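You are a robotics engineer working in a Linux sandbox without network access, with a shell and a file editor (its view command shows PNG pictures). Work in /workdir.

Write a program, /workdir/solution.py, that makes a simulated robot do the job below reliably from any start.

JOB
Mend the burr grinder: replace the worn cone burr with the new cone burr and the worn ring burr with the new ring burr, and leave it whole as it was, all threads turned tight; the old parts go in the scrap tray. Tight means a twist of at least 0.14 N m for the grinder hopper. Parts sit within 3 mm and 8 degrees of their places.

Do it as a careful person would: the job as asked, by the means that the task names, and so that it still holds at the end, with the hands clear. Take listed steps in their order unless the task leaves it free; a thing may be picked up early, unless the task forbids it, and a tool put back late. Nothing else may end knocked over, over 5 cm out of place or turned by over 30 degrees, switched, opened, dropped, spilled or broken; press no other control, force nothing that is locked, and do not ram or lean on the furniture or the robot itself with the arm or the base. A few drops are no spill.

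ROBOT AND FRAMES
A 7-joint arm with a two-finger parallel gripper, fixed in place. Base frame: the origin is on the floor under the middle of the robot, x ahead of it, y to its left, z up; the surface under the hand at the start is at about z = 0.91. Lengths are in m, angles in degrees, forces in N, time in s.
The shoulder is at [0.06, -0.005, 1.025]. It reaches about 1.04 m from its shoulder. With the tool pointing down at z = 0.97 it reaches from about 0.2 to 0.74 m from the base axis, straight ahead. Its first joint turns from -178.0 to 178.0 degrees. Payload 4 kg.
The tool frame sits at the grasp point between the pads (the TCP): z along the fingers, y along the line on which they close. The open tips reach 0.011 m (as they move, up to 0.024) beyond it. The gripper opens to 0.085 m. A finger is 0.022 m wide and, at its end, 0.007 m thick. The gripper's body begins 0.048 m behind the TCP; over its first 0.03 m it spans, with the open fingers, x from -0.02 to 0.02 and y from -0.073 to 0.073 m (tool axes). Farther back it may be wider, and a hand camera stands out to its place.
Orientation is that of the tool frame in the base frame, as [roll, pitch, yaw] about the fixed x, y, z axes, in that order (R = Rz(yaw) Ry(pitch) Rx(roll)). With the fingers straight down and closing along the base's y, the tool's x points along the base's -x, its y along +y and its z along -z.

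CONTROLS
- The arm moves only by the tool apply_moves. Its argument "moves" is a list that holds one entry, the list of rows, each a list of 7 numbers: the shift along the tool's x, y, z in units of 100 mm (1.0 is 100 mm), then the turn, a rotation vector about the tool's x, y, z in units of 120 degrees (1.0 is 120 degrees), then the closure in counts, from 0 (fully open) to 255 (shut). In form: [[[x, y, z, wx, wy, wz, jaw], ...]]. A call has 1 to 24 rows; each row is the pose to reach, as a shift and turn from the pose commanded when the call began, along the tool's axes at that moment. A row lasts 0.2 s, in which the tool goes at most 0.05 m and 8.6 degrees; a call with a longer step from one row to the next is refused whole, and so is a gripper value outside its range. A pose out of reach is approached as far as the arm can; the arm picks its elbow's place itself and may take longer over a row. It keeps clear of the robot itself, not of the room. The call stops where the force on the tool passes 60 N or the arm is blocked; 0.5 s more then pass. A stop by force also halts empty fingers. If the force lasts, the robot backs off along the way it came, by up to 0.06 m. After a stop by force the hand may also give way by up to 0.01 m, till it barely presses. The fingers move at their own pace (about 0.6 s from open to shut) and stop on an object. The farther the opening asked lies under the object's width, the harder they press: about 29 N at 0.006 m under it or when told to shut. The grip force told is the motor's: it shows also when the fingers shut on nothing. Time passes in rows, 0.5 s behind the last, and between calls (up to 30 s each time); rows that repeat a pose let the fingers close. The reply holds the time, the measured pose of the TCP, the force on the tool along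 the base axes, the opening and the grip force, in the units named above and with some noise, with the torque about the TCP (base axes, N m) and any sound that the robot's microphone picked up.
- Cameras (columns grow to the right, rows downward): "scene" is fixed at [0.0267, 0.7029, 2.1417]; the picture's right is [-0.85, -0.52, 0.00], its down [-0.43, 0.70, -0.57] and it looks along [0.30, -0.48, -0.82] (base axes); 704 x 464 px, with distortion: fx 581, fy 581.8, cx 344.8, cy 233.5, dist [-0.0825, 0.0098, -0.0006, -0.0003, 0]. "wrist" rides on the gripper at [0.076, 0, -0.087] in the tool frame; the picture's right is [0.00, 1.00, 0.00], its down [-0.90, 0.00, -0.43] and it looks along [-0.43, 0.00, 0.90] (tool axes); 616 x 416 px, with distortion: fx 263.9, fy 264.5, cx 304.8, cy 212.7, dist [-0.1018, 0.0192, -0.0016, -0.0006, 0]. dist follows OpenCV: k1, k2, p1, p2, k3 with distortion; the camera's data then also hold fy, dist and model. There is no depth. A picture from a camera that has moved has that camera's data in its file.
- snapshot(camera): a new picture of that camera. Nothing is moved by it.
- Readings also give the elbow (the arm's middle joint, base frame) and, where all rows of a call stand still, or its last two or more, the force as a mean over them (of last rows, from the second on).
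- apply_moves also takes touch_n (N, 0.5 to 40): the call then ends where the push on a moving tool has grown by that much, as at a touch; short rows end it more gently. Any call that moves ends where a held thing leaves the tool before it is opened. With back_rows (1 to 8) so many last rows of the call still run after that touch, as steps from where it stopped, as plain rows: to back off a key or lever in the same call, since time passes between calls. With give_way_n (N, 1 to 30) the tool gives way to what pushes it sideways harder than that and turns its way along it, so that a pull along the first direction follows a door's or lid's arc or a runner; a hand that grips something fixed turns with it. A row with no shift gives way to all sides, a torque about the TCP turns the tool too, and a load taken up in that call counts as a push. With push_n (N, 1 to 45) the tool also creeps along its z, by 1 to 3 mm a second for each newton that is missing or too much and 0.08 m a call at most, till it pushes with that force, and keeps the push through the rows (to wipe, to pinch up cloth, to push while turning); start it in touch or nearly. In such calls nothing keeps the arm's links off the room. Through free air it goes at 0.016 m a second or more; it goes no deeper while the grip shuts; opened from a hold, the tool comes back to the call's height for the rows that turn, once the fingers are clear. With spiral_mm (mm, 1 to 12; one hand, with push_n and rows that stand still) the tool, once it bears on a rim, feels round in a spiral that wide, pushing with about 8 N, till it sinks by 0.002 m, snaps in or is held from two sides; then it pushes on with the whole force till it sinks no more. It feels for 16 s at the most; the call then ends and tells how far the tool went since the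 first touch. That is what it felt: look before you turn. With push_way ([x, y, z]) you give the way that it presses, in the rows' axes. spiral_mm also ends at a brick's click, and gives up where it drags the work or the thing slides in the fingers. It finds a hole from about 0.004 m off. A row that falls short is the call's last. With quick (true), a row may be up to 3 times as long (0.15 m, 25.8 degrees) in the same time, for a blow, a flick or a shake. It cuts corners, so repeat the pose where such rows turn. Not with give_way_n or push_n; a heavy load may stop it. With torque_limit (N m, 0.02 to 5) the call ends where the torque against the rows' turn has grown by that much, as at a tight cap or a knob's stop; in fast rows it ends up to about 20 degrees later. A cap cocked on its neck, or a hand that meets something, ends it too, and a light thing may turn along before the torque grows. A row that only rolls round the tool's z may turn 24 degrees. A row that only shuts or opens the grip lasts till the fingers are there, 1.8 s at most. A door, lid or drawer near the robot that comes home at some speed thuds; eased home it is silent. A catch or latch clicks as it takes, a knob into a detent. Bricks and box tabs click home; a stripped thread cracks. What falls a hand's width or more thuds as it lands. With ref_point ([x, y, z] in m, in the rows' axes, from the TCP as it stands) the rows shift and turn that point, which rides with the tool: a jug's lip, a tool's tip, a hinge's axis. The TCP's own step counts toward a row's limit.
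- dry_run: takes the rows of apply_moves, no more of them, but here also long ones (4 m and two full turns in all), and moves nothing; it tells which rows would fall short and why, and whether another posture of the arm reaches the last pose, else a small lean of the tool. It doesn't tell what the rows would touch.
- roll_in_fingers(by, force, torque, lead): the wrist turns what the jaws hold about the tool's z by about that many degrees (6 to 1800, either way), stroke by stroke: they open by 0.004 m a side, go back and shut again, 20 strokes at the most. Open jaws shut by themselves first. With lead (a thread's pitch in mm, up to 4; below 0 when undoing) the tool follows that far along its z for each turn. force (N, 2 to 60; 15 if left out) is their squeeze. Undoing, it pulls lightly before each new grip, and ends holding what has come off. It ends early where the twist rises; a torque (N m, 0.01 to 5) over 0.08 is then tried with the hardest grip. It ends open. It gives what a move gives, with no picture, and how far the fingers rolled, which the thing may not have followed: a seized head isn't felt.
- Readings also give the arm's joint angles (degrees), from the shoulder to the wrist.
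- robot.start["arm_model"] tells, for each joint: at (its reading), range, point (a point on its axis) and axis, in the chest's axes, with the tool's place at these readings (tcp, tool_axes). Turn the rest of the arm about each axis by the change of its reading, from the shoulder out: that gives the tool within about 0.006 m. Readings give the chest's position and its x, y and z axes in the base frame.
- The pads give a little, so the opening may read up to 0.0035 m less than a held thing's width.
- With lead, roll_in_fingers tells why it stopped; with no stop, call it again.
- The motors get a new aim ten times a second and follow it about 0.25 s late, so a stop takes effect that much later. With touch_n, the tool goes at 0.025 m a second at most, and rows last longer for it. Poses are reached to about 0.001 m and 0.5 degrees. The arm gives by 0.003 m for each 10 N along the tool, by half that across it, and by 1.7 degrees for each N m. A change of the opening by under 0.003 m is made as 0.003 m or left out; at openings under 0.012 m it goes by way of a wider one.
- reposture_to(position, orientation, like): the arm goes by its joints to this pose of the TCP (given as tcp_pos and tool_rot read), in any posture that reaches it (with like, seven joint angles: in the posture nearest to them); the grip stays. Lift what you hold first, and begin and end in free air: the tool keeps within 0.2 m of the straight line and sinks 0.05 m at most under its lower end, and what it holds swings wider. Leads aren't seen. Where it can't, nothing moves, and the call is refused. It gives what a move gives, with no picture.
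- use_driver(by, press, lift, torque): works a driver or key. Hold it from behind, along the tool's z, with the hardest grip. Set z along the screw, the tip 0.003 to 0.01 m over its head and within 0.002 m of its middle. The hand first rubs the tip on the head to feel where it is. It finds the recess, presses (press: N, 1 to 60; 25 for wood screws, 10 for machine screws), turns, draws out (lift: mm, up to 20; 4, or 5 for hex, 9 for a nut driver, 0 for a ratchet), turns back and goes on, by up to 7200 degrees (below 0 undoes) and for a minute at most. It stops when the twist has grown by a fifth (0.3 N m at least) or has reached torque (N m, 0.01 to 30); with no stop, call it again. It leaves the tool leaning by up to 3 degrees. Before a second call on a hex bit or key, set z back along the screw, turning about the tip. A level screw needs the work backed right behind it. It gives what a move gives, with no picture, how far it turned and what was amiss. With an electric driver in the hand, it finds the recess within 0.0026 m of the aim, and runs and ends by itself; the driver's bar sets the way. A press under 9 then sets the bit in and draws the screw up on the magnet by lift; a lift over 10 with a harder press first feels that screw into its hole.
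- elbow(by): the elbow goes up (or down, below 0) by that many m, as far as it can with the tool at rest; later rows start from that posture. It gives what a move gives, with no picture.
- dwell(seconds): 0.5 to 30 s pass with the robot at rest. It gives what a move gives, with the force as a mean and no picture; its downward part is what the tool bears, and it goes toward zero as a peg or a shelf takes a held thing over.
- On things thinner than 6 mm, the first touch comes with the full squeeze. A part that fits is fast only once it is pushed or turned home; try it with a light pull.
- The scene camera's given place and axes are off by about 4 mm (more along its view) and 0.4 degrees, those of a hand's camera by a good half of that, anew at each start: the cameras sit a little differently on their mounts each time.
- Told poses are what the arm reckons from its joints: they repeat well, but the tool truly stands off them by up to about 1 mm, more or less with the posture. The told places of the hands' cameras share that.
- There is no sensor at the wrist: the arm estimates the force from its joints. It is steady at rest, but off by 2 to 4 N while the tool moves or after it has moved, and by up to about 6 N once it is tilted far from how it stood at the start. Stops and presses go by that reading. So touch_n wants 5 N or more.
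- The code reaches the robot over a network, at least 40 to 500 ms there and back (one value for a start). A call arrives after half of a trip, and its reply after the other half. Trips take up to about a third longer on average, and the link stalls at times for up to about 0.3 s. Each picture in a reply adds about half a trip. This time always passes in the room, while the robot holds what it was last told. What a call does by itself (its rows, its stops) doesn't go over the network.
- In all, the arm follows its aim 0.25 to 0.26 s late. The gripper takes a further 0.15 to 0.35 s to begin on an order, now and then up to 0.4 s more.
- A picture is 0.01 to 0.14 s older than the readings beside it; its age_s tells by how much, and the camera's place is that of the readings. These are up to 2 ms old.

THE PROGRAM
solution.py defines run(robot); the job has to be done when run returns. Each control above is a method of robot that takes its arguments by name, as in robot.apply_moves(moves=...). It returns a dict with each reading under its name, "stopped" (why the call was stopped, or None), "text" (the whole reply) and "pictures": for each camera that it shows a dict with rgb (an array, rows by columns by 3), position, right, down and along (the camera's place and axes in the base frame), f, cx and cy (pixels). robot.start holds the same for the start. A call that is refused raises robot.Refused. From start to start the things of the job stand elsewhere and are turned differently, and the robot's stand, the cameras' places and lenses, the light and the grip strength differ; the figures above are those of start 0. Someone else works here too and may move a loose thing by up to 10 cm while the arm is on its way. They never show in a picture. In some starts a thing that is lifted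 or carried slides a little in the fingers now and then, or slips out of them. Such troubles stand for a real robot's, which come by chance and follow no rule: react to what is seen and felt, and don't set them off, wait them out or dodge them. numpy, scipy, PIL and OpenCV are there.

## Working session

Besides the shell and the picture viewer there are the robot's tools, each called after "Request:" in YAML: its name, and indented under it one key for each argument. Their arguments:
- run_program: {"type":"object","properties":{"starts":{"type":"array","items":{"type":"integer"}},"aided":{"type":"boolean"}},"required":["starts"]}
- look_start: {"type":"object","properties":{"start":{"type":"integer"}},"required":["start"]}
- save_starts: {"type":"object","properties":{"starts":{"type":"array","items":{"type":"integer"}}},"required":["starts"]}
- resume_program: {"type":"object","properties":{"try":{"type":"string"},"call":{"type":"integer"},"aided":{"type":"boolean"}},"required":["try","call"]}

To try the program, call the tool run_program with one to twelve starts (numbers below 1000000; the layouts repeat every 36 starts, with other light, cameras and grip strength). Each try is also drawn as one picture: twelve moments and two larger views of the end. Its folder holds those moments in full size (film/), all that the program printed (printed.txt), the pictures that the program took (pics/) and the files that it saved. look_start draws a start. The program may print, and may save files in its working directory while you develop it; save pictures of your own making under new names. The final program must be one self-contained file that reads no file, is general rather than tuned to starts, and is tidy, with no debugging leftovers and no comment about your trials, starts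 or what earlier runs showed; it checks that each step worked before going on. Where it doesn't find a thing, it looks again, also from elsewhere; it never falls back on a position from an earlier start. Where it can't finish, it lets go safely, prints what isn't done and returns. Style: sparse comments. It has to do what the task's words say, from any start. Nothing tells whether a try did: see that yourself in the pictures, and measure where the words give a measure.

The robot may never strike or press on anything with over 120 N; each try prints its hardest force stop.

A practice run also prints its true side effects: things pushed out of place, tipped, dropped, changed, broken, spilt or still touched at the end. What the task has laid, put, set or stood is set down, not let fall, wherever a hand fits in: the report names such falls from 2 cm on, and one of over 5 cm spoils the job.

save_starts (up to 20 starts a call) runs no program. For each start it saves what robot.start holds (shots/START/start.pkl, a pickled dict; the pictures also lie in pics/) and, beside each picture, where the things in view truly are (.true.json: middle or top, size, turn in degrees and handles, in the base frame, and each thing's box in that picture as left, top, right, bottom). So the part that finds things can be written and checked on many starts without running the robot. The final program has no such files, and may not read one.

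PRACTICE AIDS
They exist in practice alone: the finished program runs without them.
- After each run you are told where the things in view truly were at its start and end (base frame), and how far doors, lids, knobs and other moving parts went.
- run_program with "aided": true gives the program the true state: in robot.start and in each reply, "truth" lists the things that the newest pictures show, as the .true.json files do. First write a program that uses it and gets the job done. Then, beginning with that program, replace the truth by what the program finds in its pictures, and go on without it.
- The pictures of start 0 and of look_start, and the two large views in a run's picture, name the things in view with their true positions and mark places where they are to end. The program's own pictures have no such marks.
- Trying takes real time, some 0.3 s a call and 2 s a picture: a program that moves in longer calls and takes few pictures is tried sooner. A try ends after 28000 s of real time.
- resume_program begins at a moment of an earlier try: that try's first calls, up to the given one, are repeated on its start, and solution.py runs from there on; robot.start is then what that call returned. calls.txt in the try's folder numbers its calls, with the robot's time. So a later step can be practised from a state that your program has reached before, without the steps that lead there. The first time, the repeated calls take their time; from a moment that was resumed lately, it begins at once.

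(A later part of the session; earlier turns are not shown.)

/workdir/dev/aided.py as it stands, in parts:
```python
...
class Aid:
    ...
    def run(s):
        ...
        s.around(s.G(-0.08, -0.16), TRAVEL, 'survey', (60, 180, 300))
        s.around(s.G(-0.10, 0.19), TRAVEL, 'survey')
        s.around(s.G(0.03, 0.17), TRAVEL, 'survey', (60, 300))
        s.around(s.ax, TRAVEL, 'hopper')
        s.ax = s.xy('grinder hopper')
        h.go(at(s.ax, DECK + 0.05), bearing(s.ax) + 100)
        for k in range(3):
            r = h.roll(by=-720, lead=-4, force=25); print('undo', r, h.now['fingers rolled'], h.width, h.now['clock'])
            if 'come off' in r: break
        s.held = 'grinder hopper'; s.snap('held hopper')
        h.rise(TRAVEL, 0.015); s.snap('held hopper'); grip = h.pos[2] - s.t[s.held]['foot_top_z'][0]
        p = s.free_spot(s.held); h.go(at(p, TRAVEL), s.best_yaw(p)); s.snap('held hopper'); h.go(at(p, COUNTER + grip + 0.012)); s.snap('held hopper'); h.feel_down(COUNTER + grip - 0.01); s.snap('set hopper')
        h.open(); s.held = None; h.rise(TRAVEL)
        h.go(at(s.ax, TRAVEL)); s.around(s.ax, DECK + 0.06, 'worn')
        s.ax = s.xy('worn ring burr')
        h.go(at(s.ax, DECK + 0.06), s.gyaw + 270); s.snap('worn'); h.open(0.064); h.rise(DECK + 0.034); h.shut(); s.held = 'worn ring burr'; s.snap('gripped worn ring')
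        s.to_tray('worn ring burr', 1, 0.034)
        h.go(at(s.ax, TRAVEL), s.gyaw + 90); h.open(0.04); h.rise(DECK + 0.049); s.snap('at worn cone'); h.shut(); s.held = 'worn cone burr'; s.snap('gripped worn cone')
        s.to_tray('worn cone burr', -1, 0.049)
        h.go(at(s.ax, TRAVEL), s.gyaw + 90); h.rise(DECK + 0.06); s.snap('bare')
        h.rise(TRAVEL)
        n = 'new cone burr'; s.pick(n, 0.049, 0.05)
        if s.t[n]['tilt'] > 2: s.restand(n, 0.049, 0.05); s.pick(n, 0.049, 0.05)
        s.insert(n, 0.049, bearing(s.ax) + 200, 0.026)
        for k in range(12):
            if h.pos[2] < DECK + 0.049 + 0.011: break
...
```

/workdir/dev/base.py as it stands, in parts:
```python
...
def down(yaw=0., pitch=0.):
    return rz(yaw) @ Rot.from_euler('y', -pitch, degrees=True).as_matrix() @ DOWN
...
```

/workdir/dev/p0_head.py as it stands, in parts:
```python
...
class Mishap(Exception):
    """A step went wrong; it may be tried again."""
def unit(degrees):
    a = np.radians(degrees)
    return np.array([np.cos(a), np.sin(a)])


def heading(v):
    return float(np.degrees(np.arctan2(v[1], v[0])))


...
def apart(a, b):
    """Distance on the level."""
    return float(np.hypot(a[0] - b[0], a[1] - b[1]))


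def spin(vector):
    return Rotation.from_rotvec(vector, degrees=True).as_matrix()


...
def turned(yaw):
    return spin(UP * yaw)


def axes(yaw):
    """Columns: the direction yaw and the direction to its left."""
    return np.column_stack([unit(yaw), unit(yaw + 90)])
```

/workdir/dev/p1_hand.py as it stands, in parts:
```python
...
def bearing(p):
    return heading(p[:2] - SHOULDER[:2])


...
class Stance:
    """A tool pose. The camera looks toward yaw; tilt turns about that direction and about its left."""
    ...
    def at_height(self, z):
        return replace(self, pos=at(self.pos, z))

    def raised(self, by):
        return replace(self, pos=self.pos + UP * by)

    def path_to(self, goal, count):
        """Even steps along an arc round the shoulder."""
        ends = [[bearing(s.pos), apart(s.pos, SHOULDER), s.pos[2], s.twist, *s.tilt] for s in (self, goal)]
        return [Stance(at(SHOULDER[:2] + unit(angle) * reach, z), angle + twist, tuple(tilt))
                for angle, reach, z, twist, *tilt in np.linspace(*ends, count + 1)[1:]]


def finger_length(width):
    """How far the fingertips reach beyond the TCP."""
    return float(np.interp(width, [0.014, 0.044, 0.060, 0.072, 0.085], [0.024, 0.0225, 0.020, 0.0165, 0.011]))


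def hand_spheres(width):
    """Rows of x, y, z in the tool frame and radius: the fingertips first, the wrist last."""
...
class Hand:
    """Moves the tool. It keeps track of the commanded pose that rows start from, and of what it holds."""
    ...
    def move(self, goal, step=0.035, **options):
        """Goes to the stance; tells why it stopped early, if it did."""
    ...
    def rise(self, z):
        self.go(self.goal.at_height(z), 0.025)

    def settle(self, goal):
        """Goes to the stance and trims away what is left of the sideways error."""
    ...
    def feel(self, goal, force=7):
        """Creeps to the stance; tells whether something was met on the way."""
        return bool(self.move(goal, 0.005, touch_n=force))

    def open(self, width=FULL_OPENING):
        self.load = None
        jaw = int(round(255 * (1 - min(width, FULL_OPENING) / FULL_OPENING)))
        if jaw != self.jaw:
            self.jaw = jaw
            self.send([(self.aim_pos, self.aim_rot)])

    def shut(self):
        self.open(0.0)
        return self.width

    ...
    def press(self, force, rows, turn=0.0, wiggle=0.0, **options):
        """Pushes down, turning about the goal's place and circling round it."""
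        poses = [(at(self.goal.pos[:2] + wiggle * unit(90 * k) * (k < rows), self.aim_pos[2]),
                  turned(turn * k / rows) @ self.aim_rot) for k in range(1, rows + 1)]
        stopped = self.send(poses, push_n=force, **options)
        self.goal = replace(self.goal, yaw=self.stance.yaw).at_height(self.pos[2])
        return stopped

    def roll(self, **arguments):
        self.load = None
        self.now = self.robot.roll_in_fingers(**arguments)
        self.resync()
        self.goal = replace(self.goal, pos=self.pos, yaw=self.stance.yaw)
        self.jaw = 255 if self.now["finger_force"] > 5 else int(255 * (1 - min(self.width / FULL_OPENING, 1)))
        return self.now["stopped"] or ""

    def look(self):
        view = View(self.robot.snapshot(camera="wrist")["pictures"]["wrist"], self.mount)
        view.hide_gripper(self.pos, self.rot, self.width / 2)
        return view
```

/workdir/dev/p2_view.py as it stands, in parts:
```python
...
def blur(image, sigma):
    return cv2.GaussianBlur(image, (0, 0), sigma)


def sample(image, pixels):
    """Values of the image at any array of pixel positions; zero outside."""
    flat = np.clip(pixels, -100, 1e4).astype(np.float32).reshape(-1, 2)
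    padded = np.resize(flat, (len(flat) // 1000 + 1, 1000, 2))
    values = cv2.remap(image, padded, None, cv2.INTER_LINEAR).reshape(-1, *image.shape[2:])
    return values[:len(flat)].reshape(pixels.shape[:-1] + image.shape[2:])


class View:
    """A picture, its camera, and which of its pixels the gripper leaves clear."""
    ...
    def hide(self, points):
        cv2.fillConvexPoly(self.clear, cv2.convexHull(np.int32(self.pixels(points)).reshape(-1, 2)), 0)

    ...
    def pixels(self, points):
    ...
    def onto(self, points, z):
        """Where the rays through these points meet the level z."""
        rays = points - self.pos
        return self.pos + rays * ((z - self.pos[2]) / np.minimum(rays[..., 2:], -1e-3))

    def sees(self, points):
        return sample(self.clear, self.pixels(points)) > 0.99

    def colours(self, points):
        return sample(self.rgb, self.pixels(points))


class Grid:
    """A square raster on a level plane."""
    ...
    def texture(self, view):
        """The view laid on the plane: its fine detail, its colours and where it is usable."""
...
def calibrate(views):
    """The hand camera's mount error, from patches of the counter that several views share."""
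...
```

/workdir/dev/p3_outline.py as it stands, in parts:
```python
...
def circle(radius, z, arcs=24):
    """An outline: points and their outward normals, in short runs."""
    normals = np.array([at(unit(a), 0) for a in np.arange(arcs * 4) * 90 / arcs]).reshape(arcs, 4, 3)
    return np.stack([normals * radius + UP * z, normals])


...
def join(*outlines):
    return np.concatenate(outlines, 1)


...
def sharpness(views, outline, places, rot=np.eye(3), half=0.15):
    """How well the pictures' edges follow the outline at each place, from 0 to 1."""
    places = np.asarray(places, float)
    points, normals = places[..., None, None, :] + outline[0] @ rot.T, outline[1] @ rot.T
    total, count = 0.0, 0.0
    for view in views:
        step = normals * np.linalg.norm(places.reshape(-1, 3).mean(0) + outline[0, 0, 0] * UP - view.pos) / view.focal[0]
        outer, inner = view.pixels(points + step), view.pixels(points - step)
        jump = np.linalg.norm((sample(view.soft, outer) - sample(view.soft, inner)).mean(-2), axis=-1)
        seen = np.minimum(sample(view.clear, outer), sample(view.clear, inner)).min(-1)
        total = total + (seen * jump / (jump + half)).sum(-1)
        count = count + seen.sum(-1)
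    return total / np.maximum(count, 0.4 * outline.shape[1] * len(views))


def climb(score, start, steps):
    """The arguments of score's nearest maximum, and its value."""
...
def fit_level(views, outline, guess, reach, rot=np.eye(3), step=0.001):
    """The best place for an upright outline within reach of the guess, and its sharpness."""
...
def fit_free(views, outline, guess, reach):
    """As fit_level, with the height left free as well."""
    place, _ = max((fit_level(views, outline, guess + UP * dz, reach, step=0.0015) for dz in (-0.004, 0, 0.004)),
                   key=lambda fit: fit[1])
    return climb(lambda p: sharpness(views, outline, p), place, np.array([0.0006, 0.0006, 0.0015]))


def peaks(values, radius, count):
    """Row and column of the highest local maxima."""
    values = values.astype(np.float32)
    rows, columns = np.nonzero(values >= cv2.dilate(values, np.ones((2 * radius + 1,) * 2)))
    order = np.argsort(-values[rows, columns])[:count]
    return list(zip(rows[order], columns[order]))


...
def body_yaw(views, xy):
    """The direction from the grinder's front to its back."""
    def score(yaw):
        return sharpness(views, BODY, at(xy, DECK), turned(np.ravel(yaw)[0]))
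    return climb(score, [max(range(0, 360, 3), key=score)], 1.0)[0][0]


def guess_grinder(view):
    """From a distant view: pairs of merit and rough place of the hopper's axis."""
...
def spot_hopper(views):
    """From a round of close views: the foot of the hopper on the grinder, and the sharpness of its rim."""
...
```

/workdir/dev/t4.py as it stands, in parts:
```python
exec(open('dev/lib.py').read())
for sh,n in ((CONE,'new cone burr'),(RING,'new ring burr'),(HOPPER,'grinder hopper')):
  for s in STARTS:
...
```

```bash
cd /workdir && cat > dev/p4_scan.py <<'E'


# ---------------------------------------------------------------- finding loose parts

@dataclass(eq=False)
class Shape:
    """A solid of revolution. Upright, the TCP takes it at grip_height; lying, at its waist."""
    profile: tuple
    top: np.ndarray
    grip_height: float
    waist: float
    lying_tilt: float = 90.0

    @property
    def height(self):
        return self.profile[-1][0]

    @property
    def radius(self):
        return self.profile[0][1]

    @property
    def width(self):
        return 2 * self.profile[-1][1]

    def resting(self, xy, axis, level):
        """The pose in which the part's middle is over xy and it just touches the level."""
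        side = np.hypot(axis[0], axis[1])
        lowest = min((z - self.height / 2) * axis[2] - r * side for z, r in self.profile)
        return Pose(self, at(xy, level - lowest), axis)

    def standing(self, foot, score=0.0):
        return Pose(self, foot + UP * self.height / 2, UP, score)


CONE = Shape(((0, 0.012), (0.008, 0.012), (0.024, 0.0073), (0.044, 0.007)), CONE_TOP, 0.050, 0.034, 97.0)
RING = Shape(((0, 0.022), (0.026, 0.022)), RING_RIM, 0.034, 0.013)
HOPPER = Shape(((0, 0.0295), (0.078, 0.0295)), HOPPER_RIM, 0.052, 0.045)
AROUND = np.array([at(unit(a), 0) for a in range(0, 360, 20)])


def tipped(tilt, toward):
    return at(unit(toward) * np.sin(np.radians(tilt)), np.cos(np.radians(tilt)))


@dataclass
class Pose:
    shape: Shape
    middle: np.ndarray
    axis: np.ndarray
    score: float = 0.0

    @property
    def tilt(self):
        return float(np.degrees(np.arccos(np.clip(self.axis[2], -1, 1))))

    @property
    def foot(self):
        return self.middle - self.axis * self.shape.height / 2

    @property
    def rot(self):
        return spin(at(unit(heading(self.axis) + 90), 0) * self.tilt)

    @property
    def bottom(self):
        return self.hoops()[..., 2].min()

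    def hoops(self, scale=1.0):
        return self.foot + np.array([AROUND * r * scale + UP * z for z, r in self.shape.profile]) @ self.rot.T

    def moved(self, rot, shift):
        return replace(self, middle=rot @ self.middle + shift, axis=rot @ self.axis)

    def reversed(self):
        return replace(self, axis=-self.axis)


def grown(mask, radius):
    return cv2.distanceTransform(np.uint8(~mask), cv2.DIST_L2, 5) <= radius


def opened(mask, radius):
    return grown(~grown(~mask, radius), radius)


def is_blue(tint):
    return tint[..., 2] - tint[..., 0] > 0.55


def is_red(tint):
    return (tint[..., 0] - tint[..., 1] > 0.33) & (tint[..., 1] - tint[..., 2] < 0.12)


class Evidence:
    """For each view, laid on one level: +1 where a part may be in the way, -1 where none is."""

    def __init__(self, views, grid, maps, shape, level, uneven=False):
        self.views, self.grid, self.maps, self.shape = views, grid, maps, shape
        self.level, self.uneven = level, uneven

    def match(self, pose, reach=0.0):
        """The shift of the pose, within reach, at which its silhouettes fit best, and how well."""
        grid, hoops = self.grid, pose.hoops()
        slack, rim = int(reach / grid.step), 0.009 / grid.step
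        total, count = 0.0, 0.0
        for view, evidence in zip(self.views, self.maps):
            cells = grid.cells(view.onto(hoops, grid.z))
            corner = np.floor(cells.min((0, 1)) - rim)
            size = np.minimum(np.ceil(cells.max((0, 1)) + rim - corner), 300).astype(int)
            cells = np.int32((cells - corner) * 16)
            inside = np.zeros(size[::-1], np.uint8)
            for pair in zip(cells, cells[1:]):
                cv2.fillConvexPoly(inside, cv2.convexHull(np.vstack(pair)), 255, cv2.LINE_AA, 4)
            away = cv2.distanceTransform(np.uint8(inside < 128), cv2.DIST_L2, 3)
            shell = (away > rim * 0.35) & (away <= rim)
            if pose.shape is RING and abs(pose.axis[2]) > 0.8:
                bore = np.int32(0.7 * cells.mean(0) + 0.3 * cells.mean((0, 1)))
                cv2.fillConvexPoly(inside, bore, 0, cv2.LINE_AA, 4)
            template = np.float32(inside / max(inside.sum(), 1) - shell / max(shell.sum(), 1)) / 2
            window = cv2.warpAffine(evidence, np.c_[np.eye(2), slack - corner], tuple(size + 2 * slack))
            total = total + cv2.matchTemplate(window, template, cv2.TM_CCORR)
            count += view.sees(pose.middle)
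        _, best, _, cell = cv2.minMaxLoc(total / max(count, 2.0))
        return (np.array(cell) - slack) * grid.step * 0.9, best

    def slide(self, xy, axis):
        lift = 0.004 * self.uneven
        xy = xy + self.match(self.shape.resting(xy, axis, self.level(xy) + lift), 0.016)[0]
        pose = self.shape.resting(xy, axis, self.level(xy) + lift)
        return replace(pose, score=self.match(pose)[1])

    def refine(self, pose):
        """Adjusts place and tilt (and on an uneven top the height) by silhouettes and the top's outline."""
        level = self.level(pose.middle)

        def moved(x):
            lift = abs(x[4]) if self.uneven else 0
            return self.shape.resting(x[:2], spin(pose.rot @ at(x[2:4], 0)) @ pose.axis, level + lift)

        def score(x):
            p = moved(x)
            edges = sharpness(self.views, self.shape.top, p.foot, p.rot)
            return self.match(p)[1] + 0.5 * (edges - 0.4) * max(p.axis[2], 0.3)

        free = 4 + self.uneven
        x, best = climb(score, [*pose.middle[:2], 0, 0, 0.004][:free], np.array([0.0015, 0.0015, 5, 5, 0.003])[:free])
        return replace(moved(x), score=best)

    def fit(self, xy):
        """The pose near xy that explains the views best."""
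        shape, standing = self.shape, self.slide(xy, UP)
        if shape is not CONE and standing.score > 0.1:
            foot, sharp = fit_free(self.views, shape.top, standing.foot, 0.0075)
            if sharp > 0.56 and abs(foot[2] - standing.foot[2]) < 0.010:
                return shape.standing(foot, 1 + sharp)
        tilts = (25, 55, shape.lying_tilt, 115) if self.uneven else (shape.lying_tilt,)
        options = [max((self.slide(xy, tipped(tilt, a)) for a in range(0, 360, 20)), key=lambda p: p.score)
                   for tilt in tilts] + [standing] * (shape is CONE)
        options = sorted(options, key=lambda p: -p.score)[:2]
        return max((self.refine(p) if p.score > 0.33 else p for p in options), key=lambda p: p.score)

    def poses(self, count=5):
        """A pose for each of the blobs that could be this part."""
        grid, radius = self.grid, self.shape.radius / self.grid.step
        level = grid.points + UP * 0.012
        mean = np.mean([sample(m, grid.cells(v.onto(level, grid.z))) for v, m in zip(self.views, self.maps)], 0)
        blobs = blur(np.maximum(blur(mean, 0.002 / grid.step), 0), 0.8 * radius)
        return [self.fit(grid.xy[cell]) for cell in peaks(blobs, int(radius), count) if blobs[cell] > 0.05]


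def poses_on_plain(views, top, part):
    """Poses of the part on a top of one colour. Rust is warmer than any shadow; steel and the hopper are not."""
    grid = Grid(top.middle, 0.11, 0.001, top.middle[2] + top.half[2])
    maps = []
    for view in views:
        seen = top.covers(grid.xy, -0.006) & view.sees(grid.points)
        if seen.sum() < 1000:
            return []
        log = np.log(blur(view.colours(grid.points), 0.8) + 3)
        grey = log.mean(2)
        tint = log - np.median(log[seen & (grey >= np.median(grey[seen]))], 0)
        dark, warm = -tint.mean(2), tint[..., 1] - tint[..., 2]
        odd = warm + 0.1 * dark if part.worn else dark - 2 * np.maximum(warm, 0)
        maps.append(np.float32(np.clip((odd - 0.33) / 0.08, -1, 1) * seen))
    return Evidence(views, grid, maps, part.shape, lambda xy: grid.z, uneven=True).poses(3)


class CounterScan:
    """The views of a round agree where they see the speckled counter itself."""

    def __init__(self, views):
        self.views = views
        self.grid = grid = Grid(np.mean([v.pos for v in views], 0), 0.28, 0.00125)
        mm = 0.001 / grid.step
        details, logs, usable = zip(*(grid.texture(v) for v in views))
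        unlike = np.full((len(views),) + grid.xy.shape[:2], np.nan, np.float32)
        for i, j in combinations(range(len(views)), 2):
            a, b, both = details[i], details[j], usable[i] & usable[j]
            gap, grain = blur((a - b) ** 2, 1.6), blur(a * a + b * b, 1.6)
            matching = both & (gap < 0.3 * grain)
            if matching.any():
                gap = (gap + 1e-4) / (np.minimum(grain, 2 * np.median(grain[matching])) + 1e-4)
                gap[~both] = np.nan
                unlike[i], unlike[j] = np.fmin(unlike[i], gap), np.fmin(unlike[j], gap)
        self.maps, pads, stones, colours = [], [], [], []
        for gap, log in zip(unlike, logs):
            stone = opened(blur(np.minimum(np.nan_to_num(gap, nan=1), 1), 2) < 0.45, 6 * mm)
            colours.append(np.median(log[stone] if stone.any() else log.reshape(-1, 3), 0))
            tint = blur(log, 0.8) - colours[-1]
            pad, tray = is_blue(tint), is_red(tint)
            pad &= grown(opened(pad, 8 * mm), 25 * mm)
            tray &= grown(opened(tray, 8 * mm), 12 * mm)
            glare = opened((tint.mean(2) > 0.45) | (log.min(2) > np.log(245)), 12 * mm)
            evidence = np.nan_to_num(np.clip((gap - 0.45) / 0.2, -1, 1))
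            evidence[(evidence > 0) & grown(glare, 10 * mm)] = 0
            evidence[grown(pad, 1.3 * mm) | tray] = -1
            self.maps.append(evidence)
            pads.append(pad)
            stones.append(stone & ~grown(pad | tray, 3 * mm))
        self.pad = opened(np.any(pads, 0), 5 * mm)
        self.bare = np.any(stones, 0)
        self.covered = (np.mean(self.maps, 0) > 0.4) & ~self.bare
        self.stone_colour = np.median(colours, 0)

    def pad_share(self, xy, radius):
        return sample(np.uint8(self.pad), self.grid.cells(xy[:2] + AROUND[:, :2] * radius)).mean()

    def level(self, xy):
        return COUNTER + 0.004 * (self.pad_share(xy, 0.016) > 0.5)

    def poses(self, shape):
        step, maps = self.grid.step, []
        widest, longest = 1.3 * shape.radius + 0.008, 1.9 * (shape.height + shape.radius) + 0.024
        for evidence in self.maps:
            solid = blur(np.where(evidence == 0, 1, evidence), 0.0025 / step) > 0
            bulky = grown(opened(solid, widest / step), 0.45 * widest / step)
            _, labels, boxes, _ = cv2.connectedComponentsWithStats(np.uint8(solid & ~bulky))
            bulky |= solid & (np.hypot(boxes[:, 2], boxes[:, 3]) > longest / step)[labels]
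            maps.append(np.where(bulky & (evidence > 0), 0, evidence))
        found = Evidence(self.views, self.grid, maps, shape, self.level).poses()
        return found + self.ring_on_pad() if shape is RING else found

    def ring_on_pad(self):
        """A bright ring mirrors the pad that it stands on, so only its rim shows."""
        places = self.grid.points[::2, ::2][grown(self.pad, 0.012 / self.grid.step)[::2, ::2]] + UP * 0.003
        if not len(places):
            return []
        scores = np.concatenate([sharpness(self.views, circle(0.022, 0.026, 8), part)
                                 for part in np.array_split(places, len(places) // 1000 + 1)])
        foot, sharp = fit_free(self.views, RING_RIM, places[scores.argmax()], 0.003)
        return [RING.standing(foot, 1 + sharp)] if sharp > 0.56 else []

    def tint(self, points):
        """The points' typical colour against the counter's."""
        seen = np.vstack([sample(v.soft, v.pixels(points))[v.sees(points)] for v in self.views])
        return np.median(seen, 0) - self.stone_colour if len(seen) else np.zeros(3)

    def is_rusty(self, pose):
        hoops = pose.hoops(0.93)
        tint = self.tint(np.concatenate([hoops[-1], 0.7 * hoops[-1] + 0.3 * hoops[0]]))
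        return tint[0] - tint[2] > 0.15 and tint.mean() < -0.3

    def dark_end_down(self, pose):
        """The hopper's foot is black, its tube is smoky."""
        ends = [0.0, 0.0]
        for view, (k, z) in product(self.views, enumerate((0.012, 0.064))):
            wall = pose.foot + (AROUND * HOPPER.radius + UP * z) @ pose.rot.T
            facing = np.argsort(AROUND @ pose.rot.T @ (view.pos - pose.middle))[-4:]
            ends[k] += sample(view.soft, view.pixels(wall[facing])).mean() * view.sees(pose.middle)
        return pose if ends[0] <= ends[1] else pose.reversed()
E
cat > dev/p5_room.py <<'E'


# ---------------------------------------------------------------- the room

@dataclass(eq=False)
class Part:
    name: str
    shape: Shape
    worn: bool = False
    fitted: bool = False
    pose: Pose = None
    steady: bool = False


@dataclass
class Block:
    """A box, or a cylinder about its z."""
    middle: np.ndarray
    half: tuple
    rot: np.ndarray
    round: bool = False

    def gap(self, points):
        local = np.abs((points - self.middle) @ self.rot)
        if self.round:
            local[..., 0], local[..., 1] = np.hypot(local[..., 0], local[..., 1]), 0
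        return np.linalg.norm(np.maximum(local - self.half, 0), axis=-1)

    def covers(self, xy, margin=0.0):
        local = np.abs((xy[..., :2] - self.middle[:2]) @ self.rot[:2, :2])
        return (local < np.add(self.half[:2], margin)).all(-1)


def fit_rectangle(grid, evidence, half, margin, yaws):
    """Score, middle and yaw of the rectangle that has the most evidence inside and the least round it."""
    count = int((np.hypot(*half) + 1.5 * margin) / grid.step)
    offsets = np.dstack(np.meshgrid(*[np.arange(-count, count + 1) * grid.step] * 2))
    fits = []
    for yaw in yaws:
        beyond = (np.abs(offsets @ axes(yaw)) - half).max(-1)
        inside, rim = beyond < 0, (beyond >= 0) & (beyond < margin)
        weights = np.float32(inside / inside.sum() - rim / rim.sum()) / 2
        scores = cv2.filter2D(np.float32(evidence), -1, weights, borderType=cv2.BORDER_CONSTANT)
        _, best, _, (column, row) = cv2.minMaxLoc(scores)
        fits.append((best, grid.xy[row, column], yaw))
    return max(fits, key=lambda fit: fit[0])


class Room:
    """What is known of the counter and the things on it."""

    def __init__(self, parts):
        self.parts = parts
        self.grid = Grid(SHOULDER + [0.3, 0, 0], 0.75, 0.004)
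        self.bare = np.zeros(self.grid.xy.shape[:2], bool)
        self.covered = self.bare.copy()
        self.axis = self.yaw = self.leaflet = self.tray = self.stone_colour = None

    def beside(self, back, left):
        return self.axis + axes(self.yaw) @ [back, left]

    def place_grinder(self, axis, yaw):
        self.axis, self.yaw = axis[:2], yaw
        for part in self.parts:
            if part.fitted:
                part.pose = part.shape.standing(at(axis, DECK))

    @property
    def deck(self):
        return Block(at(self.axis, DECK - 0.075), (0.0625, 0.058, 0.075), turned(self.yaw))

    def note(self, scan):
        cells = scan.grid.cells(self.grid.points)
        self.bare |= sample(np.uint8(scan.bare), cells) > 0
        self.bare &= sample(np.uint8(scan.pad), cells) == 0
        self.covered |= sample(np.uint8(scan.covered), cells) > 0
        self.stone_colour = scan.stone_colour

    def find_leaflet(self):
        """The leaflet stands behind the grinder and leans back from its lower edge."""
        back = (self.grid.xy - self.axis) @ unit(self.yaw)
        evidence = np.where(self.bare, -1.0, self.covered * (back > 0.06) * (back < 0.32))
        evidence[self.deck.covers(self.grid.xy, 0.03)] = 0
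        _, middle, yaw = fit_rectangle(self.grid, evidence, (0.07, 0.21), 0.03, self.yaw + np.arange(-24, 25, 2))
        rot = turned(yaw) @ spin([0, 26, 0])
        edge = at(middle - 0.07 * unit(yaw), COUNTER)
        self.leaflet = Block(edge + rot @ [0.08, 0, 0.15], (0.08, 0.215, 0.15), rot)

    def find_tray(self, views):
        """Updates the tray if these views show it, and tells whether they do."""
        grid = Grid(np.mean([v.pos for v in views], 0), 0.26, 0.002, COUNTER + 0.026)
        seen = np.array([v.sees(grid.points) for v in views])
        red = np.array([is_red(sample(v.soft, v.pixels(grid.points)) - self.stone_colour) for v in views])
        evidence = ((2 * red - 1) * seen).sum(0) / np.maximum(seen.sum(0), 1)
        score, middle, yaw = fit_rectangle(grid, evidence, (0.070, 0.060), 0.015, np.arange(0, 180, 3))
        if score > 0.6:
            self.tray = Block(at(middle, COUNTER + 0.002), (0.067, 0.057, 0.002), turned(yaw))
        return score > 0.6

    def blocks(self, ignore):
        found = [self.deck, Block(at(self.axis, DECK), (0.0255, 0, 0.010), np.eye(3), True),
                 Block(at(self.axis, DECK), (0.004, 0, 0.018), np.eye(3), True),
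                 Block(at(self.beside(-0.0125, 0), COUNTER), (0.078, 0.062, 0.012), turned(self.yaw))]
        if self.leaflet:
            found.append(self.leaflet)
        if self.tray:
            tray = self.tray
            found += [Block(tray.middle + tray.rot @ place * side, half, tray.rot) for side in (-1, 1) for place, half in
                      (((0.0685, 0, 0), (0.002, 0.060, 0.026)), ((0, 0.0585, 0), (0.070, 0.002, 0.026)))]
        return found + [Block(p.pose.middle, (p.shape.radius, 0, p.shape.height / 2), p.pose.rot, True)
                        for p in self.parts if p.pose and p is not ignore]

    def gaps(self, stances, width, load=None, ignore=None):
        """For each stance, how clear each sphere of the hand and each point of its load is."""
        spheres = hand_spheres(width)
        if load:
            hoops = load.hoops().reshape(-1, 3)
            spheres = np.vstack([np.c_[hoops, np.full(len(hoops), 0.001)], spheres])
        points = np.array([s.pos + spheres[:, :3] @ s.rot.T for s in stances])
        gaps = np.min([block.gap(points) for block in self.blocks(ignore)], 0)
        gaps = np.where(spheres[:, 3] > 0.01, np.minimum(gaps, points[..., 2] - COUNTER), gaps) - spheres[:, 3]
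        return gaps

    def cramp(self, stances, width, load=None, ignore=None):
        """A cost for each stance: zero with room to spare, 100 or more where the hand would touch."""
        gaps = self.gaps(stances, width, load, ignore)
        # Walls are not mapped, but none runs between the robot and the counter that was seen.
        free = np.vstack([self.grid.xy[self.bare], SHOULDER[:2] + 0.25 * AROUND[:, :2]])
        hull = cv2.convexHull(np.float32(free))
        indoors = np.array([cv2.pointPolygonTest(hull, tuple(s.pos[:2] - WRIST * s.rot[:2, 2]), True) for s in stances])
        return ((np.maximum(0, 1 - gaps / 0.025) ** 2).sum(1) + 100 * (gaps.min(1) < -0.0005)
                + 100 * np.maximum(0, 1 - indoors / 0.06))

    def roomy_spots(self, near, ignore):
        """Bare places well away from other things, with a cost for each, the best first."""
        step = self.grid.step
        edge = cv2.distanceTransform(np.uint8(~opened(~self.bare, 0.008 / step)), cv2.DIST_L2, 5)[::3, ::3] * step
        points = self.grid.points[::3, ::3]
        space = np.min([b.gap(points + UP * z) for b in self.blocks(ignore) for z in (0.02, 0.14)], 0)
        reach = np.linalg.norm(points[..., :2] - SHOULDER[:2], axis=-1)
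        merit = (2 * np.minimum(edge, 0.06) + np.minimum(space, 0.13) - np.abs(reach - np.clip(reach, 0.30, 0.56))
                 - 0.1 * np.linalg.norm(points[..., :2] - near[:2], axis=-1))
        merit[(edge < 0.035) | (space < 0.045) | (reach < 0.24) | (reach > 0.64)] = -1
        return [(points[cell][:2], -60 * merit[cell]) for cell in peaks(merit, 2, 10) if merit[cell] > -1]


# ---------------------------------------------------------------- choosing grips

def righting_tilt(axis_in_tool):
    """The tool's tilt at which a held part stands upright."""
    axis = FLIP @ axis_in_tool
    return unit(heading(axis) - 90) * np.degrees(np.arccos(np.clip(axis[2], -1, 1)))


def can_right(tilt):
    return abs(tilt[0]) < 35 and -38 < tilt[1] < 72


def grips(part):
    """Ways to take a part: the tool's stance, the width between the pads, and a cost."""
    pose, shape = part.pose, part.shape
    if pose.tilt < 40 or pose.tilt > 140:
        up = pose if pose.tilt < 90 else pose.reversed()
        point = up.foot + up.axis * (shape.grip_height - PAD)
        pitches = (-30,) if pose.tilt > 90 and not part.worn else (0, -15, -30)
        options = [(point, yaw, pitch, shape.width, abs(pitch) / 8 + 10 * abs(unit(yaw + 90) @ pose.axis[:2]))
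                   for yaw, pitch in product(range(0, 360, 10), pitches)]
    else:
        point, back = pose.foot + pose.axis * shape.waist, heading(pose.axis)
        options = [(point, back + side, pitch, shape.width, abs(pitch) / 30)
                   for side, pitch in product((0, 180), (-32, -22, 0, 20, 56))]
        if shape is not HOPPER:
            options += [(pose.middle, back + side, pitch, shape.height, 12)
                        for side, pitch in product((90, 270), (-25, 0))]
    for point, yaw, pitch, width, cost in options:
        stance = Stance.facing(point, yaw, (0, pitch))
        stance = replace(stance, pos=point - PAD * stance.rot[:, 2])
        tips = stance.pos + np.array([(x, 0, finger_length(width)) for x in (-0.011, 0.011)]) @ stance.rot.T
        stance = stance.raised(max(0, pose.bottom + 0.0015 - tips[:, 2].min()))
        if not part.worn and pose.tilt < 140 and not can_right(righting_tilt(stance.rot.T @ pose.axis)):
            cost += 8
        if 12 < stance.twist < 348:
            yield stance, width, cost + abs(stance.twist - 180) * (0.002 + abs(pitch) / 4000)
E
cat > dev/p6_job.py <<'E'


# ---------------------------------------------------------------- the job

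class Job:
    def __init__(self, robot):
        self.robot, self.hand = robot, Hand(robot)
        self.hopper = Part("hopper", HOPPER, fitted=True)
        self.worn_ring = Part("worn ring burr", RING, worn=True, fitted=True)
        self.worn_cone = Part("worn cone burr", CONE, worn=True, fitted=True)
        self.cone, self.ring = Part("new cone burr", CONE), Part("new ring burr", RING)
        self.room = Room([self.hopper, self.worn_ring, self.worn_cone, self.cone, self.ring])
        self.held, self.scrapped, self.first_sight = None, [], None
        self.seen_deck = {}

    def steps(self):
        return [("find the grinder", self.find_grinder),
                ("look over the counter", self.look_around),
                ("take off the hopper", self.take_off_hopper),
                ("put the worn ring burr in the tray", lambda: self.scrap(self.worn_ring, 1)),
                ("put the worn cone burr in the tray", lambda: self.scrap(self.worn_cone, -1)),
                ("fit the new cone burr", self.fit_cone),
                ("fit the new ring burr", self.fit_ring),
                ("screw on the hopper", self.fit_hopper)]

    # ------------------------------------------------------------ getting about

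    def travel(self, goal):
        """Up, across at the lowest clear height, and down."""
        hand, start = self.hand, self.hand.goal
        ignore = self.held if hand.load else None
        lowest = max(start.pos[2] + (0.025 if hand.load else 0), goal.pos[2])
        for z in np.arange(lowest, 1.28, 0.01):
            way = start.at_height(z).path_to(goal.at_height(z), 30)
            low = min(hand.load.moved(s.rot, s.pos).bottom for s in way[::3]) if hand.load else z - 0.06
            if low > COUNTER + 0.02 and self.room.gaps(way, hand.width, hand.load, ignore).min() > 0.011:
                break
        if z > start.pos[2] + 0.001:
            hand.rise(z)
        hand.go(goal.at_height(z))
        if z > goal.pos[2] + 0.001:
            hand.go(goal, 0.025)

    def round_of_views(self, xy, z):
        """Four pictures, a quarter turn apart; they also calibrate the camera."""
        hand = self.hand
        hand.open()
        place = at(SHOULDER[:2] + unit(bearing(xy)) * np.clip(apart(xy, SHOULDER), 0.27, 0.62), z)
        twists = range(45, 316, 15) if hand.goal.twist < 180 else range(315, 44, -15)
        stances = [Stance(place, bearing(place) + twist) for twist in twists]
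        if self.room.axis is not None:
            while self.room.gaps(stances, FULL_OPENING).min() < 0.012 and stances[0].pos[2] < 1.25:
                stances = [s.raised(0.01) for s in stances]
            self.travel(stances[0])
        views = []
        for stance in stances[::6]:
            if views or self.room.axis is None:
                hand.go(stance)
            views.append(hand.look())
        hand.mount = calibrate(views)
        return views

    # ------------------------------------------------------------ looking

    def look_from_above(self):
        view = View(self.robot.snapshot(camera="scene")["pictures"]["scene"])
        hand = self.hand
        joints = [SHOULDER, np.array(hand.now["elbow"]), hand.pos - WRIST * hand.rot[:, 2], hand.pos - 0.06 * hand.rot[:, 2]]
        for a, b in zip(joints, joints[1:]):
            view.hide(np.array([a, b])[:, None] + 0.05 * AROUND)
        return guess_grinder(view)

    def find_grinder(self):
        hand, high = self.hand, TRAVEL + 0.04
        hand.open()
        hand.rise(high)
        home, guesses = bearing(hand.pos), self.look_from_above()
        for side in (30, -30):
            if max(merit for merit, _ in guesses) < 0.75:
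                place = at(SHOULDER[:2] + 0.3 * unit(home + side), high)
                hand.go(Stance(place, bearing(place) + 45))
                guesses += self.look_from_above()
        likely = [xy for merit, xy in sorted(guesses, key=lambda guess: -guess[0])[:4] if merit > 0.5]
        others = [SHOULDER[:2] + reach * unit(home + side) for side in (0, 22, -22, 44) for reach in (0.38, 0.52)]
        for xy in likely + others:
            views = self.round_of_views(xy, high)
            foot, sharp = spot_hopper(views)
            if sharp > 0.45 and apart(foot, hand.pos) > 0.04:
                views = self.round_of_views(foot, high)
                foot, sharp = spot_hopper(views)
            if sharp > 0.53 and abs(foot[2] - DECK) < 0.02:
                self.room.place_grinder(foot, body_yaw(views, foot))
                self.room.note(CounterScan(views))
                self.seen_deck[HOPPER] = foot[2]
                return
        raise Mishap("the grinder is not in sight")

    def look_around(self):
        room = self.room
        for left in (-0.19, 0.19) if self.hand.goal.twist else ():
            self.survey(room.beside(-0.09, left), TRAVEL)
        room.find_leaflet()

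    def survey(self, xy, z):
        """Looks round one spot and brings the room up to date; returns the loose parts that it saw."""
        room, views = self.room, self.round_of_views(xy, z)
        scan = CounterScan(views)
        room.note(scan)
        tray_seen = room.find_tray(views)
        loose = [p for p in room.parts if not p.fitted and p not in self.scrapped]
        on_counter = {shape: scan.poses(shape) for shape in {p.shape for p in loose}}
        finds = []
        for part in loose:
            poses = [p for p in on_counter[part.shape] if not room.deck.covers(p.middle, -0.005)
                     and not (room.tray and room.tray.covers(p.middle))]
            if apart(self.hand.pos, room.axis) < 0.07:
                poses += poses_on_plain(views, room.deck, part)
            if tray_seen and part.worn:
                poses += poses_on_plain(views, room.tray, part)
            finds += [(pose, part) for pose in poses if pose.score > 0.5 and scan.is_rusty(pose) == part.worn]
        taken, seen = [p.pose for p in self.scrapped], []
        for pose, part in sorted(finds, key=lambda find: -find[0].score):
            if part in seen or any(np.linalg.norm(pose.middle - other.middle) < 0.8 * (other.shape.radius + part.shape.radius)
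                                   for other in taken):
                continue
            if part.shape is HOPPER:
                pose = scan.dark_end_down(pose)
            elif part.shape is RING and part.pose and pose.axis @ part.pose.axis < -0.3:
                pose = pose.reversed()
            part.pose = pose
            part.steady = pose.tilt < 10 and not 0.05 < scan.pad_share(pose.foot, part.shape.radius + 0.005) < 0.95
            taken.append(pose)
            seen.append(part)
        return seen

    def find(self, part):
        """Looks where the part was last, then all round the grinder, until it has a close view of it."""
        room = self.room
        places = [room.beside(*place) for place in ((-0.09, 0.19), (0, 0), (-0.09, -0.19), (-0.19, 0), (0.04, 0.18),
                                                    (0.03, -0.16), (-0.18, 0.28), (0.08, 0.3), (-0.18, -0.24))]
        if part.pose:
            places = [part.pose.middle] + sorted(places, key=lambda xy: apart(xy, part.pose.middle))
        for k, xy in enumerate(places):
            high = k > 0 or not part.pose or room.deck.covers(xy, 0.06)
            for _ in range(3):
                if part not in self.survey(xy, TRAVEL if high else 1.105):
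                    break
                on_deck = part.pose.bottom > DECK - 0.02
                if apart(xy, part.pose.middle) < 0.035 and (on_deck or not high):
                    return part.pose
                xy, high = part.pose.middle, on_deck
        raise Mishap(f"the {part.name} is not in sight")

    def look_at_seat(self, shape):
        """Where the foot of the part on the seat is, judged by its top, and how sharply that shows."""
        views = self.round_of_views(self.room.axis, TRAVEL + 0.04 if shape is HOPPER else DECK + 0.068)
        foot, sharp = fit_free(views, shape.top, at(self.room.axis, DECK), 0.006)
        return views, foot, sharp

    # ------------------------------------------------------------ taking and putting down

    def take(self, part):
        hand, room = self.hand, self.room
        options = list(grips(part))
        stances = [stance for stance, _, _ in options]
        costs = np.array([cost for _, _, cost in options])
        for width in {width for _, width, _ in options}:
            same = np.array([w == width for _, w, _ in options])
            costs += same * room.cramp(stances, min(width + 0.024, FULL_OPENING), ignore=part)
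        stance, width, _ = options[costs.argmin()]
        hand.open(width + 0.024)
        above = stance.raised(part.pose.hoops()[..., 2].max() + 0.028 - stance.pos[2])
        self.travel(above.raised(0.03))
        if hand.feel(above) or not self.still_there(part):
            raise Mishap(f"the {part.name} is no longer where it was seen")
        if hand.feel(stance):
            if hand.pos[2] > stance.pos[2] + 0.006:
                raise Mishap(f"a finger met something beside the {part.name}")
            hand.rise(hand.pos[2] + 0.0025)
        if not -0.005 < hand.shut() - width < 0.009:
            raise Mishap(f"the fingers did not get hold of the {part.name}")
        self.hold(part, part.pose)

    def hold(self, part, pose):
        self.hand.hold(pose)
        self.held, part.fitted = part, False

    def still_there(self, part):
        if part.pose.tilt > 10 or part.fitted:
            return True
        up = part.pose
        foot, sharp = fit_level([self.hand.look()], part.shape.top, up.foot, 0.008, up.rot)
        return sharp > 0.42 and apart(foot, up.foot) < 0.006

    def placements(self, xy, level, tilt):
        """Stances, all round, in which the load rests on the level with its middle over xy."""
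        for twist in range(20, 341, 20):
            stance = Stance(at(xy, level + 0.05), bearing(xy) + twist, tuple(tilt))
            load = self.hand.load.moved(stance.rot, np.zeros(3))
            yield replace(stance, pos=at(xy - load.middle[:2], level - load.bottom))

    def lower(self, stance):
        """Lowers the load until it is borne; tells whether that was at the expected height."""
        hand = self.hand
        return hand.feel(stance.raised(-0.012), 6) and hand.pos[2] < stance.pos[2] + 0.010

    def release(self):
        """Opens a little and draws the fingers back along their length."""
        hand, part = self.hand, self.held
        part.pose = hand.load.moved(hand.rot, hand.pos)
        hand.open(hand.width + 0.016)
        here = replace(hand.goal, pos=hand.aim_pos)
        hand.go(replace(here, pos=here.pos - 0.055 * hand.rot[:, 2]), 0.02)

    def set_aside(self):
        """Stands the load on a roomy spot; if it cannot be righted in one go, it is laid down nearer to that."""
        hand, room, part = self.hand, self.room, self.held
        tilt = righting_tilt(hand.load.axis)
        if not can_right(tilt):
            tilt = (0, 60) if hand.load.axis[2] > 0.7 else hand.goal.tilt
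        for _ in range(3):
            options = [(stance, cost + abs(stance.twist - 180) * (0.002 + abs(tilt[1]) / 1500))
                       for xy, cost in room.roomy_spots(hand.pos, part) for stance in self.placements(xy, COUNTER, tilt)]
            if not options:
                break
            stances, costs = zip(*options)
            stance = stances[np.argmin(costs + room.cramp(stances, hand.width + 0.016, hand.load, part))]
            self.travel(stance.raised(0.03))
            if self.lower(stance):
                return self.release()
            room.bare[np.linalg.norm(room.grid.xy - stance.pos[:2], axis=-1) < 0.04] = False
            hand.rise(hand.pos[2] + 0.03)
        raise Mishap(f"there is no room to put the {part.name} down")

    def fetch(self, part):
        """Ends with the part hanging straight in the fingers."""
        for _ in range(5):
            self.find(part)
            self.take(part)
            if part.steady and self.hand.rot[2, 2] < np.cos(np.radians(178)):
                self.first_sight = self.load_in_picture()
                return
            self.set_aside()
        raise Mishap(f"the {part.name} does not come to stand straight")

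    def load_in_picture(self):
        """The held part's foot in the tool frame, as the hand camera sees it."""
        hand, shape = self.hand, self.held.shape
        view, foot = hand.look(), hand.load.foot

        def score(slide):
            return sharpness([view], shape.top, hand.pos + hand.rot @ (foot + [slide[0], 0, slide[1]]), hand.rot @ FLIP)

        best, _ = climb(score, max(product(np.arange(-0.006, 0.0061, 0.0005), repeat=2), key=score), 0.0004)
        return foot + [best[0], 0, best[1]]

    # ------------------------------------------------------------ taking the grinder apart

    def over_hopper(self, height):
        hand = self.hand
        stance = Stance.facing(at(self.room.axis, DECK + HOPPER.grip_height + height), bearing(self.room.axis) + 180)
        hand.open()
        if apart(hand.pos, stance.pos) > 0.008:
            self.travel(stance.at_height(TRAVEL))
            if hand.feel(stance):
                raise Mishap("a finger met the hopper")
        hand.settle(stance)

    def unscrew(self):
        """Ends with the hopper off its thread and in the fingers."""
        hand, height = self.hand, 0.0
        for _ in range(10):
            self.over_hopper(height)
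            told = hand.roll(by=-240, lead=-4, force=25)
            height = min(height + 0.0025, 0.006)
            if "come off" in told:
                return self.hold(self.hopper, HOPPER.standing(hand.pos - UP * HOPPER.grip_height))
            if told:
                self.over_hopper(height)
                if abs(hand.shut() - HOPPER.width) > 0.005:
                    raise Mishap("the hopper is not between the fingers")
                if not hand.feel(hand.goal.raised(0.012), 6):
                    return self.hold(self.hopper, HOPPER.standing(hand.pos - UP * HOPPER.grip_height))
        raise Mishap("the hopper does not come off")

    def take_off_hopper(self):
        hopper = self.hopper
        if not hopper.fitted and self.find(hopper).bottom < DECK - 0.02:
            return
        if hopper.pose.tilt < 10 and apart(hopper.pose.foot, self.room.axis) < 0.003:
            self.unscrew()
        else:
            self.take(hopper)
        self.set_aside()

    def scrap(self, part, end):
        hand, room = self.hand, self.room
        if not part.fitted:
            self.find(part)
        elif part is self.worn_ring:
            views, foot, sharp = self.look_at_seat(RING)
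            if sharp < 0.5:
                raise Mishap("the worn ring burr is not on its seat")
            room.place_grinder(foot, room.yaw)
            self.seen_deck[RING] = self.seen_deck[CONE] = foot[2]
        if not room.tray:
            self.seek_tray()
        self.take(part)
        for _ in range(4):
            tray = room.tray
            xy = tray.middle[:2] + tray.rot[:2, 0] * 0.031 * end
            spots = [xy] + [tray.middle[:2] - tray.rot[:2, 0] * 0.031 * end] * len(self.scrapped)
            tilt = righting_tilt(hand.load.axis) if abs(hand.load.axis[2]) > 0.8 else (0, 0)
            stances = [s for xy in spots for s in self.placements(xy, COUNTER + 0.004, tilt if can_right(tilt) else (0, 0))]
            stance = stances[np.argmin(room.cramp(stances, hand.width + 0.016, hand.load, part))]
            self.travel(stance.raised(0.05))
            view = hand.look()
            view.hide(hand.load.moved(hand.rot, hand.pos).hoops(1.2))
            if not room.find_tray([view]):
                self.set_aside()
                room.tray = None
                raise Mishap("the tray is no longer where it was seen")
            if apart(room.tray.middle, tray.middle) < 0.008:
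                if self.lower(stance):
                    break
                hand.rise(hand.pos[2] + 0.04)
        else:
            raise Mishap(f"the {part.name} finds no place in the tray")
        self.release()
        hand.open()
        hand.rise(1.08)
        if not room.find_tray([hand.look()]) or not room.tray.covers(part.pose.middle, -0.008):
            raise Mishap(f"the {part.name} is not in the tray")
        self.scrapped.append(part)

    def seek_tray(self):
        for place in ((-0.09, -0.19), (-0.19, 0), (0.03, -0.2), (-0.18, -0.26), (-0.09, 0.19)):
            if self.room.find_tray(self.round_of_views(self.room.beside(*place), TRAVEL)):
                return
        raise Mishap("the scrap tray is not in sight")

    # ------------------------------------------------------------ putting it together

    def height_on_seat(self):
        return (self.hand.pos + self.hand.rot @ self.hand.load.foot)[2] - DECK

    def onto_seat(self, twist, hover):
        """Centres the held part over the seat, allowing for any slide in the fingers, and lowers it till it touches."""
        hand, axis = self.hand, self.room.axis

        def stance(height):
            upright = Stance(at(axis, DECK + height - FLIP[2] @ hand.load.foot), bearing(axis) + twist)
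            return replace(upright, pos=at(axis, DECK + height) - upright.rot @ hand.load.foot)

        self.travel(stance(hover + 0.006))
        slide = self.load_in_picture() - self.first_sight
        if np.linalg.norm(slide) > 0.0005:
            hand.load.middle += slide
        hand.settle(stance(hover))
        hand.feel(stance(-0.004), 5)

    def work_in(self, turn, strokes, sunk):
        """Turns the part under a light push, circling a little, until it has sunk to this height."""
        for _ in range(strokes):
            if self.height_on_seat() < sunk:
                return True
            self.hand.press(5, 8, turn, 0.0007, torque_limit=0.3)
        return self.height_on_seat() < sunk

    def check_seated(self, part):
        hand = self.hand
        hand.open()
        hand.rise(max(hand.goal.pos[2], DECK + part.shape.height + 0.024))
        views, foot, sharp = self.look_at_seat(part.shape)
        if sharp < 0.42 or apart(foot, self.room.axis) > 0.0025 or abs(foot[2] - self.seen_deck[part.shape]) > 0.0025:
            raise Mishap(f"the {part.name} does not sit in its place")
        part.fitted = True
        self.room.place_grinder(self.room.axis, self.room.yaw)

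    def fit_cone(self):
        hand = self.hand
        self.fetch(self.cone)
        self.onto_seat(270, 0.024)
        if not self.work_in(-10, 7, 0.012):
            hand.press(8, 3, spiral_mm=4)
            hand.goal = replace(hand.goal, pos=hand.pos)
            if not self.work_in(-10, 7, 0.012):
                raise Mishap("the new cone burr does not find its shaft")
        hand.press(8, 10)
        # The hexagon has play: turn against one side of it, then back to the middle.
        hand.press(5, 10, -28)
        hand.press(5, 5, 11)
        self.release()
        self.check_seated(self.cone)

    def fit_ring(self):
        hand = self.hand
        self.fetch(self.ring)
        self.onto_seat(290, 0.016)
        if not self.work_in(-12, 17, 0.0075):
            raise Mishap("the new ring burr does not find its slots")
        hand.press(8, 10)
        self.release()
        self.check_seated(self.ring)

    def fit_hopper(self):
        hand = self.hand
        self.fetch(self.hopper)
        self.onto_seat(180, 0.032)
        if self.height_on_seat() > 0.0095:
            hand.press(8, 3, spiral_mm=4)
        if self.height_on_seat() > 0.0095:
            raise Mishap("the hopper does not find its thread")
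        self.hopper.pose = HOPPER.standing(at(self.room.axis, DECK))
        for k in range(5):
            if k:
                self.over_hopper(0.0)
            if "torque asked" in hand.roll(by=240, lead=4, torque=0.3, force=25):
                return self.check_seated(self.hopper)
        raise Mishap("the hopper does not come tight")

    # ------------------------------------------------------------ after a mishap

    def recover(self):
        """Ends with empty fingers, clear of everything."""
        hand = self.hand
        hand.goal = replace(hand.goal, pos=hand.aim_pos, yaw=hand.stance.yaw)
        if hand.load:
            self.set_aside()
        elif hand.jaw == 255:
            hand.open(hand.width + 0.016)
        hand.rise(max(hand.goal.pos[2], TRAVEL))

    def let_go(self):
        hand = self.hand
        if hand.load:
            hand.feel(hand.stance.at_height(COUNTER), 6)
            self.release()
        hand.move(hand.stance.at_height(TRAVEL + 0.04))
        hand.open()


def run(robot):
    job = Job(robot)
    steps, trouble = job.steps(), None
    mishaps = 0
    while steps and mishaps < 7:
        try:
            if trouble:
                job.recover()
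            steps[0][1]()
            steps, trouble, mishaps = steps[1:], None, 0
        except (Mishap, robot.Refused) as error:
            trouble, mishaps = error, mishaps + 1
    if steps:
        try:
            job.let_go()
        except (Mishap, robot.Refused) as error:
            print(f"Could not withdraw: {error}.")
        print(f"Stopped because {trouble}. Not done: {'; '.join(name for name, _ in steps)}.")
    else:
        print("The grinder is mended.")
E
```

```text
(no output)
```

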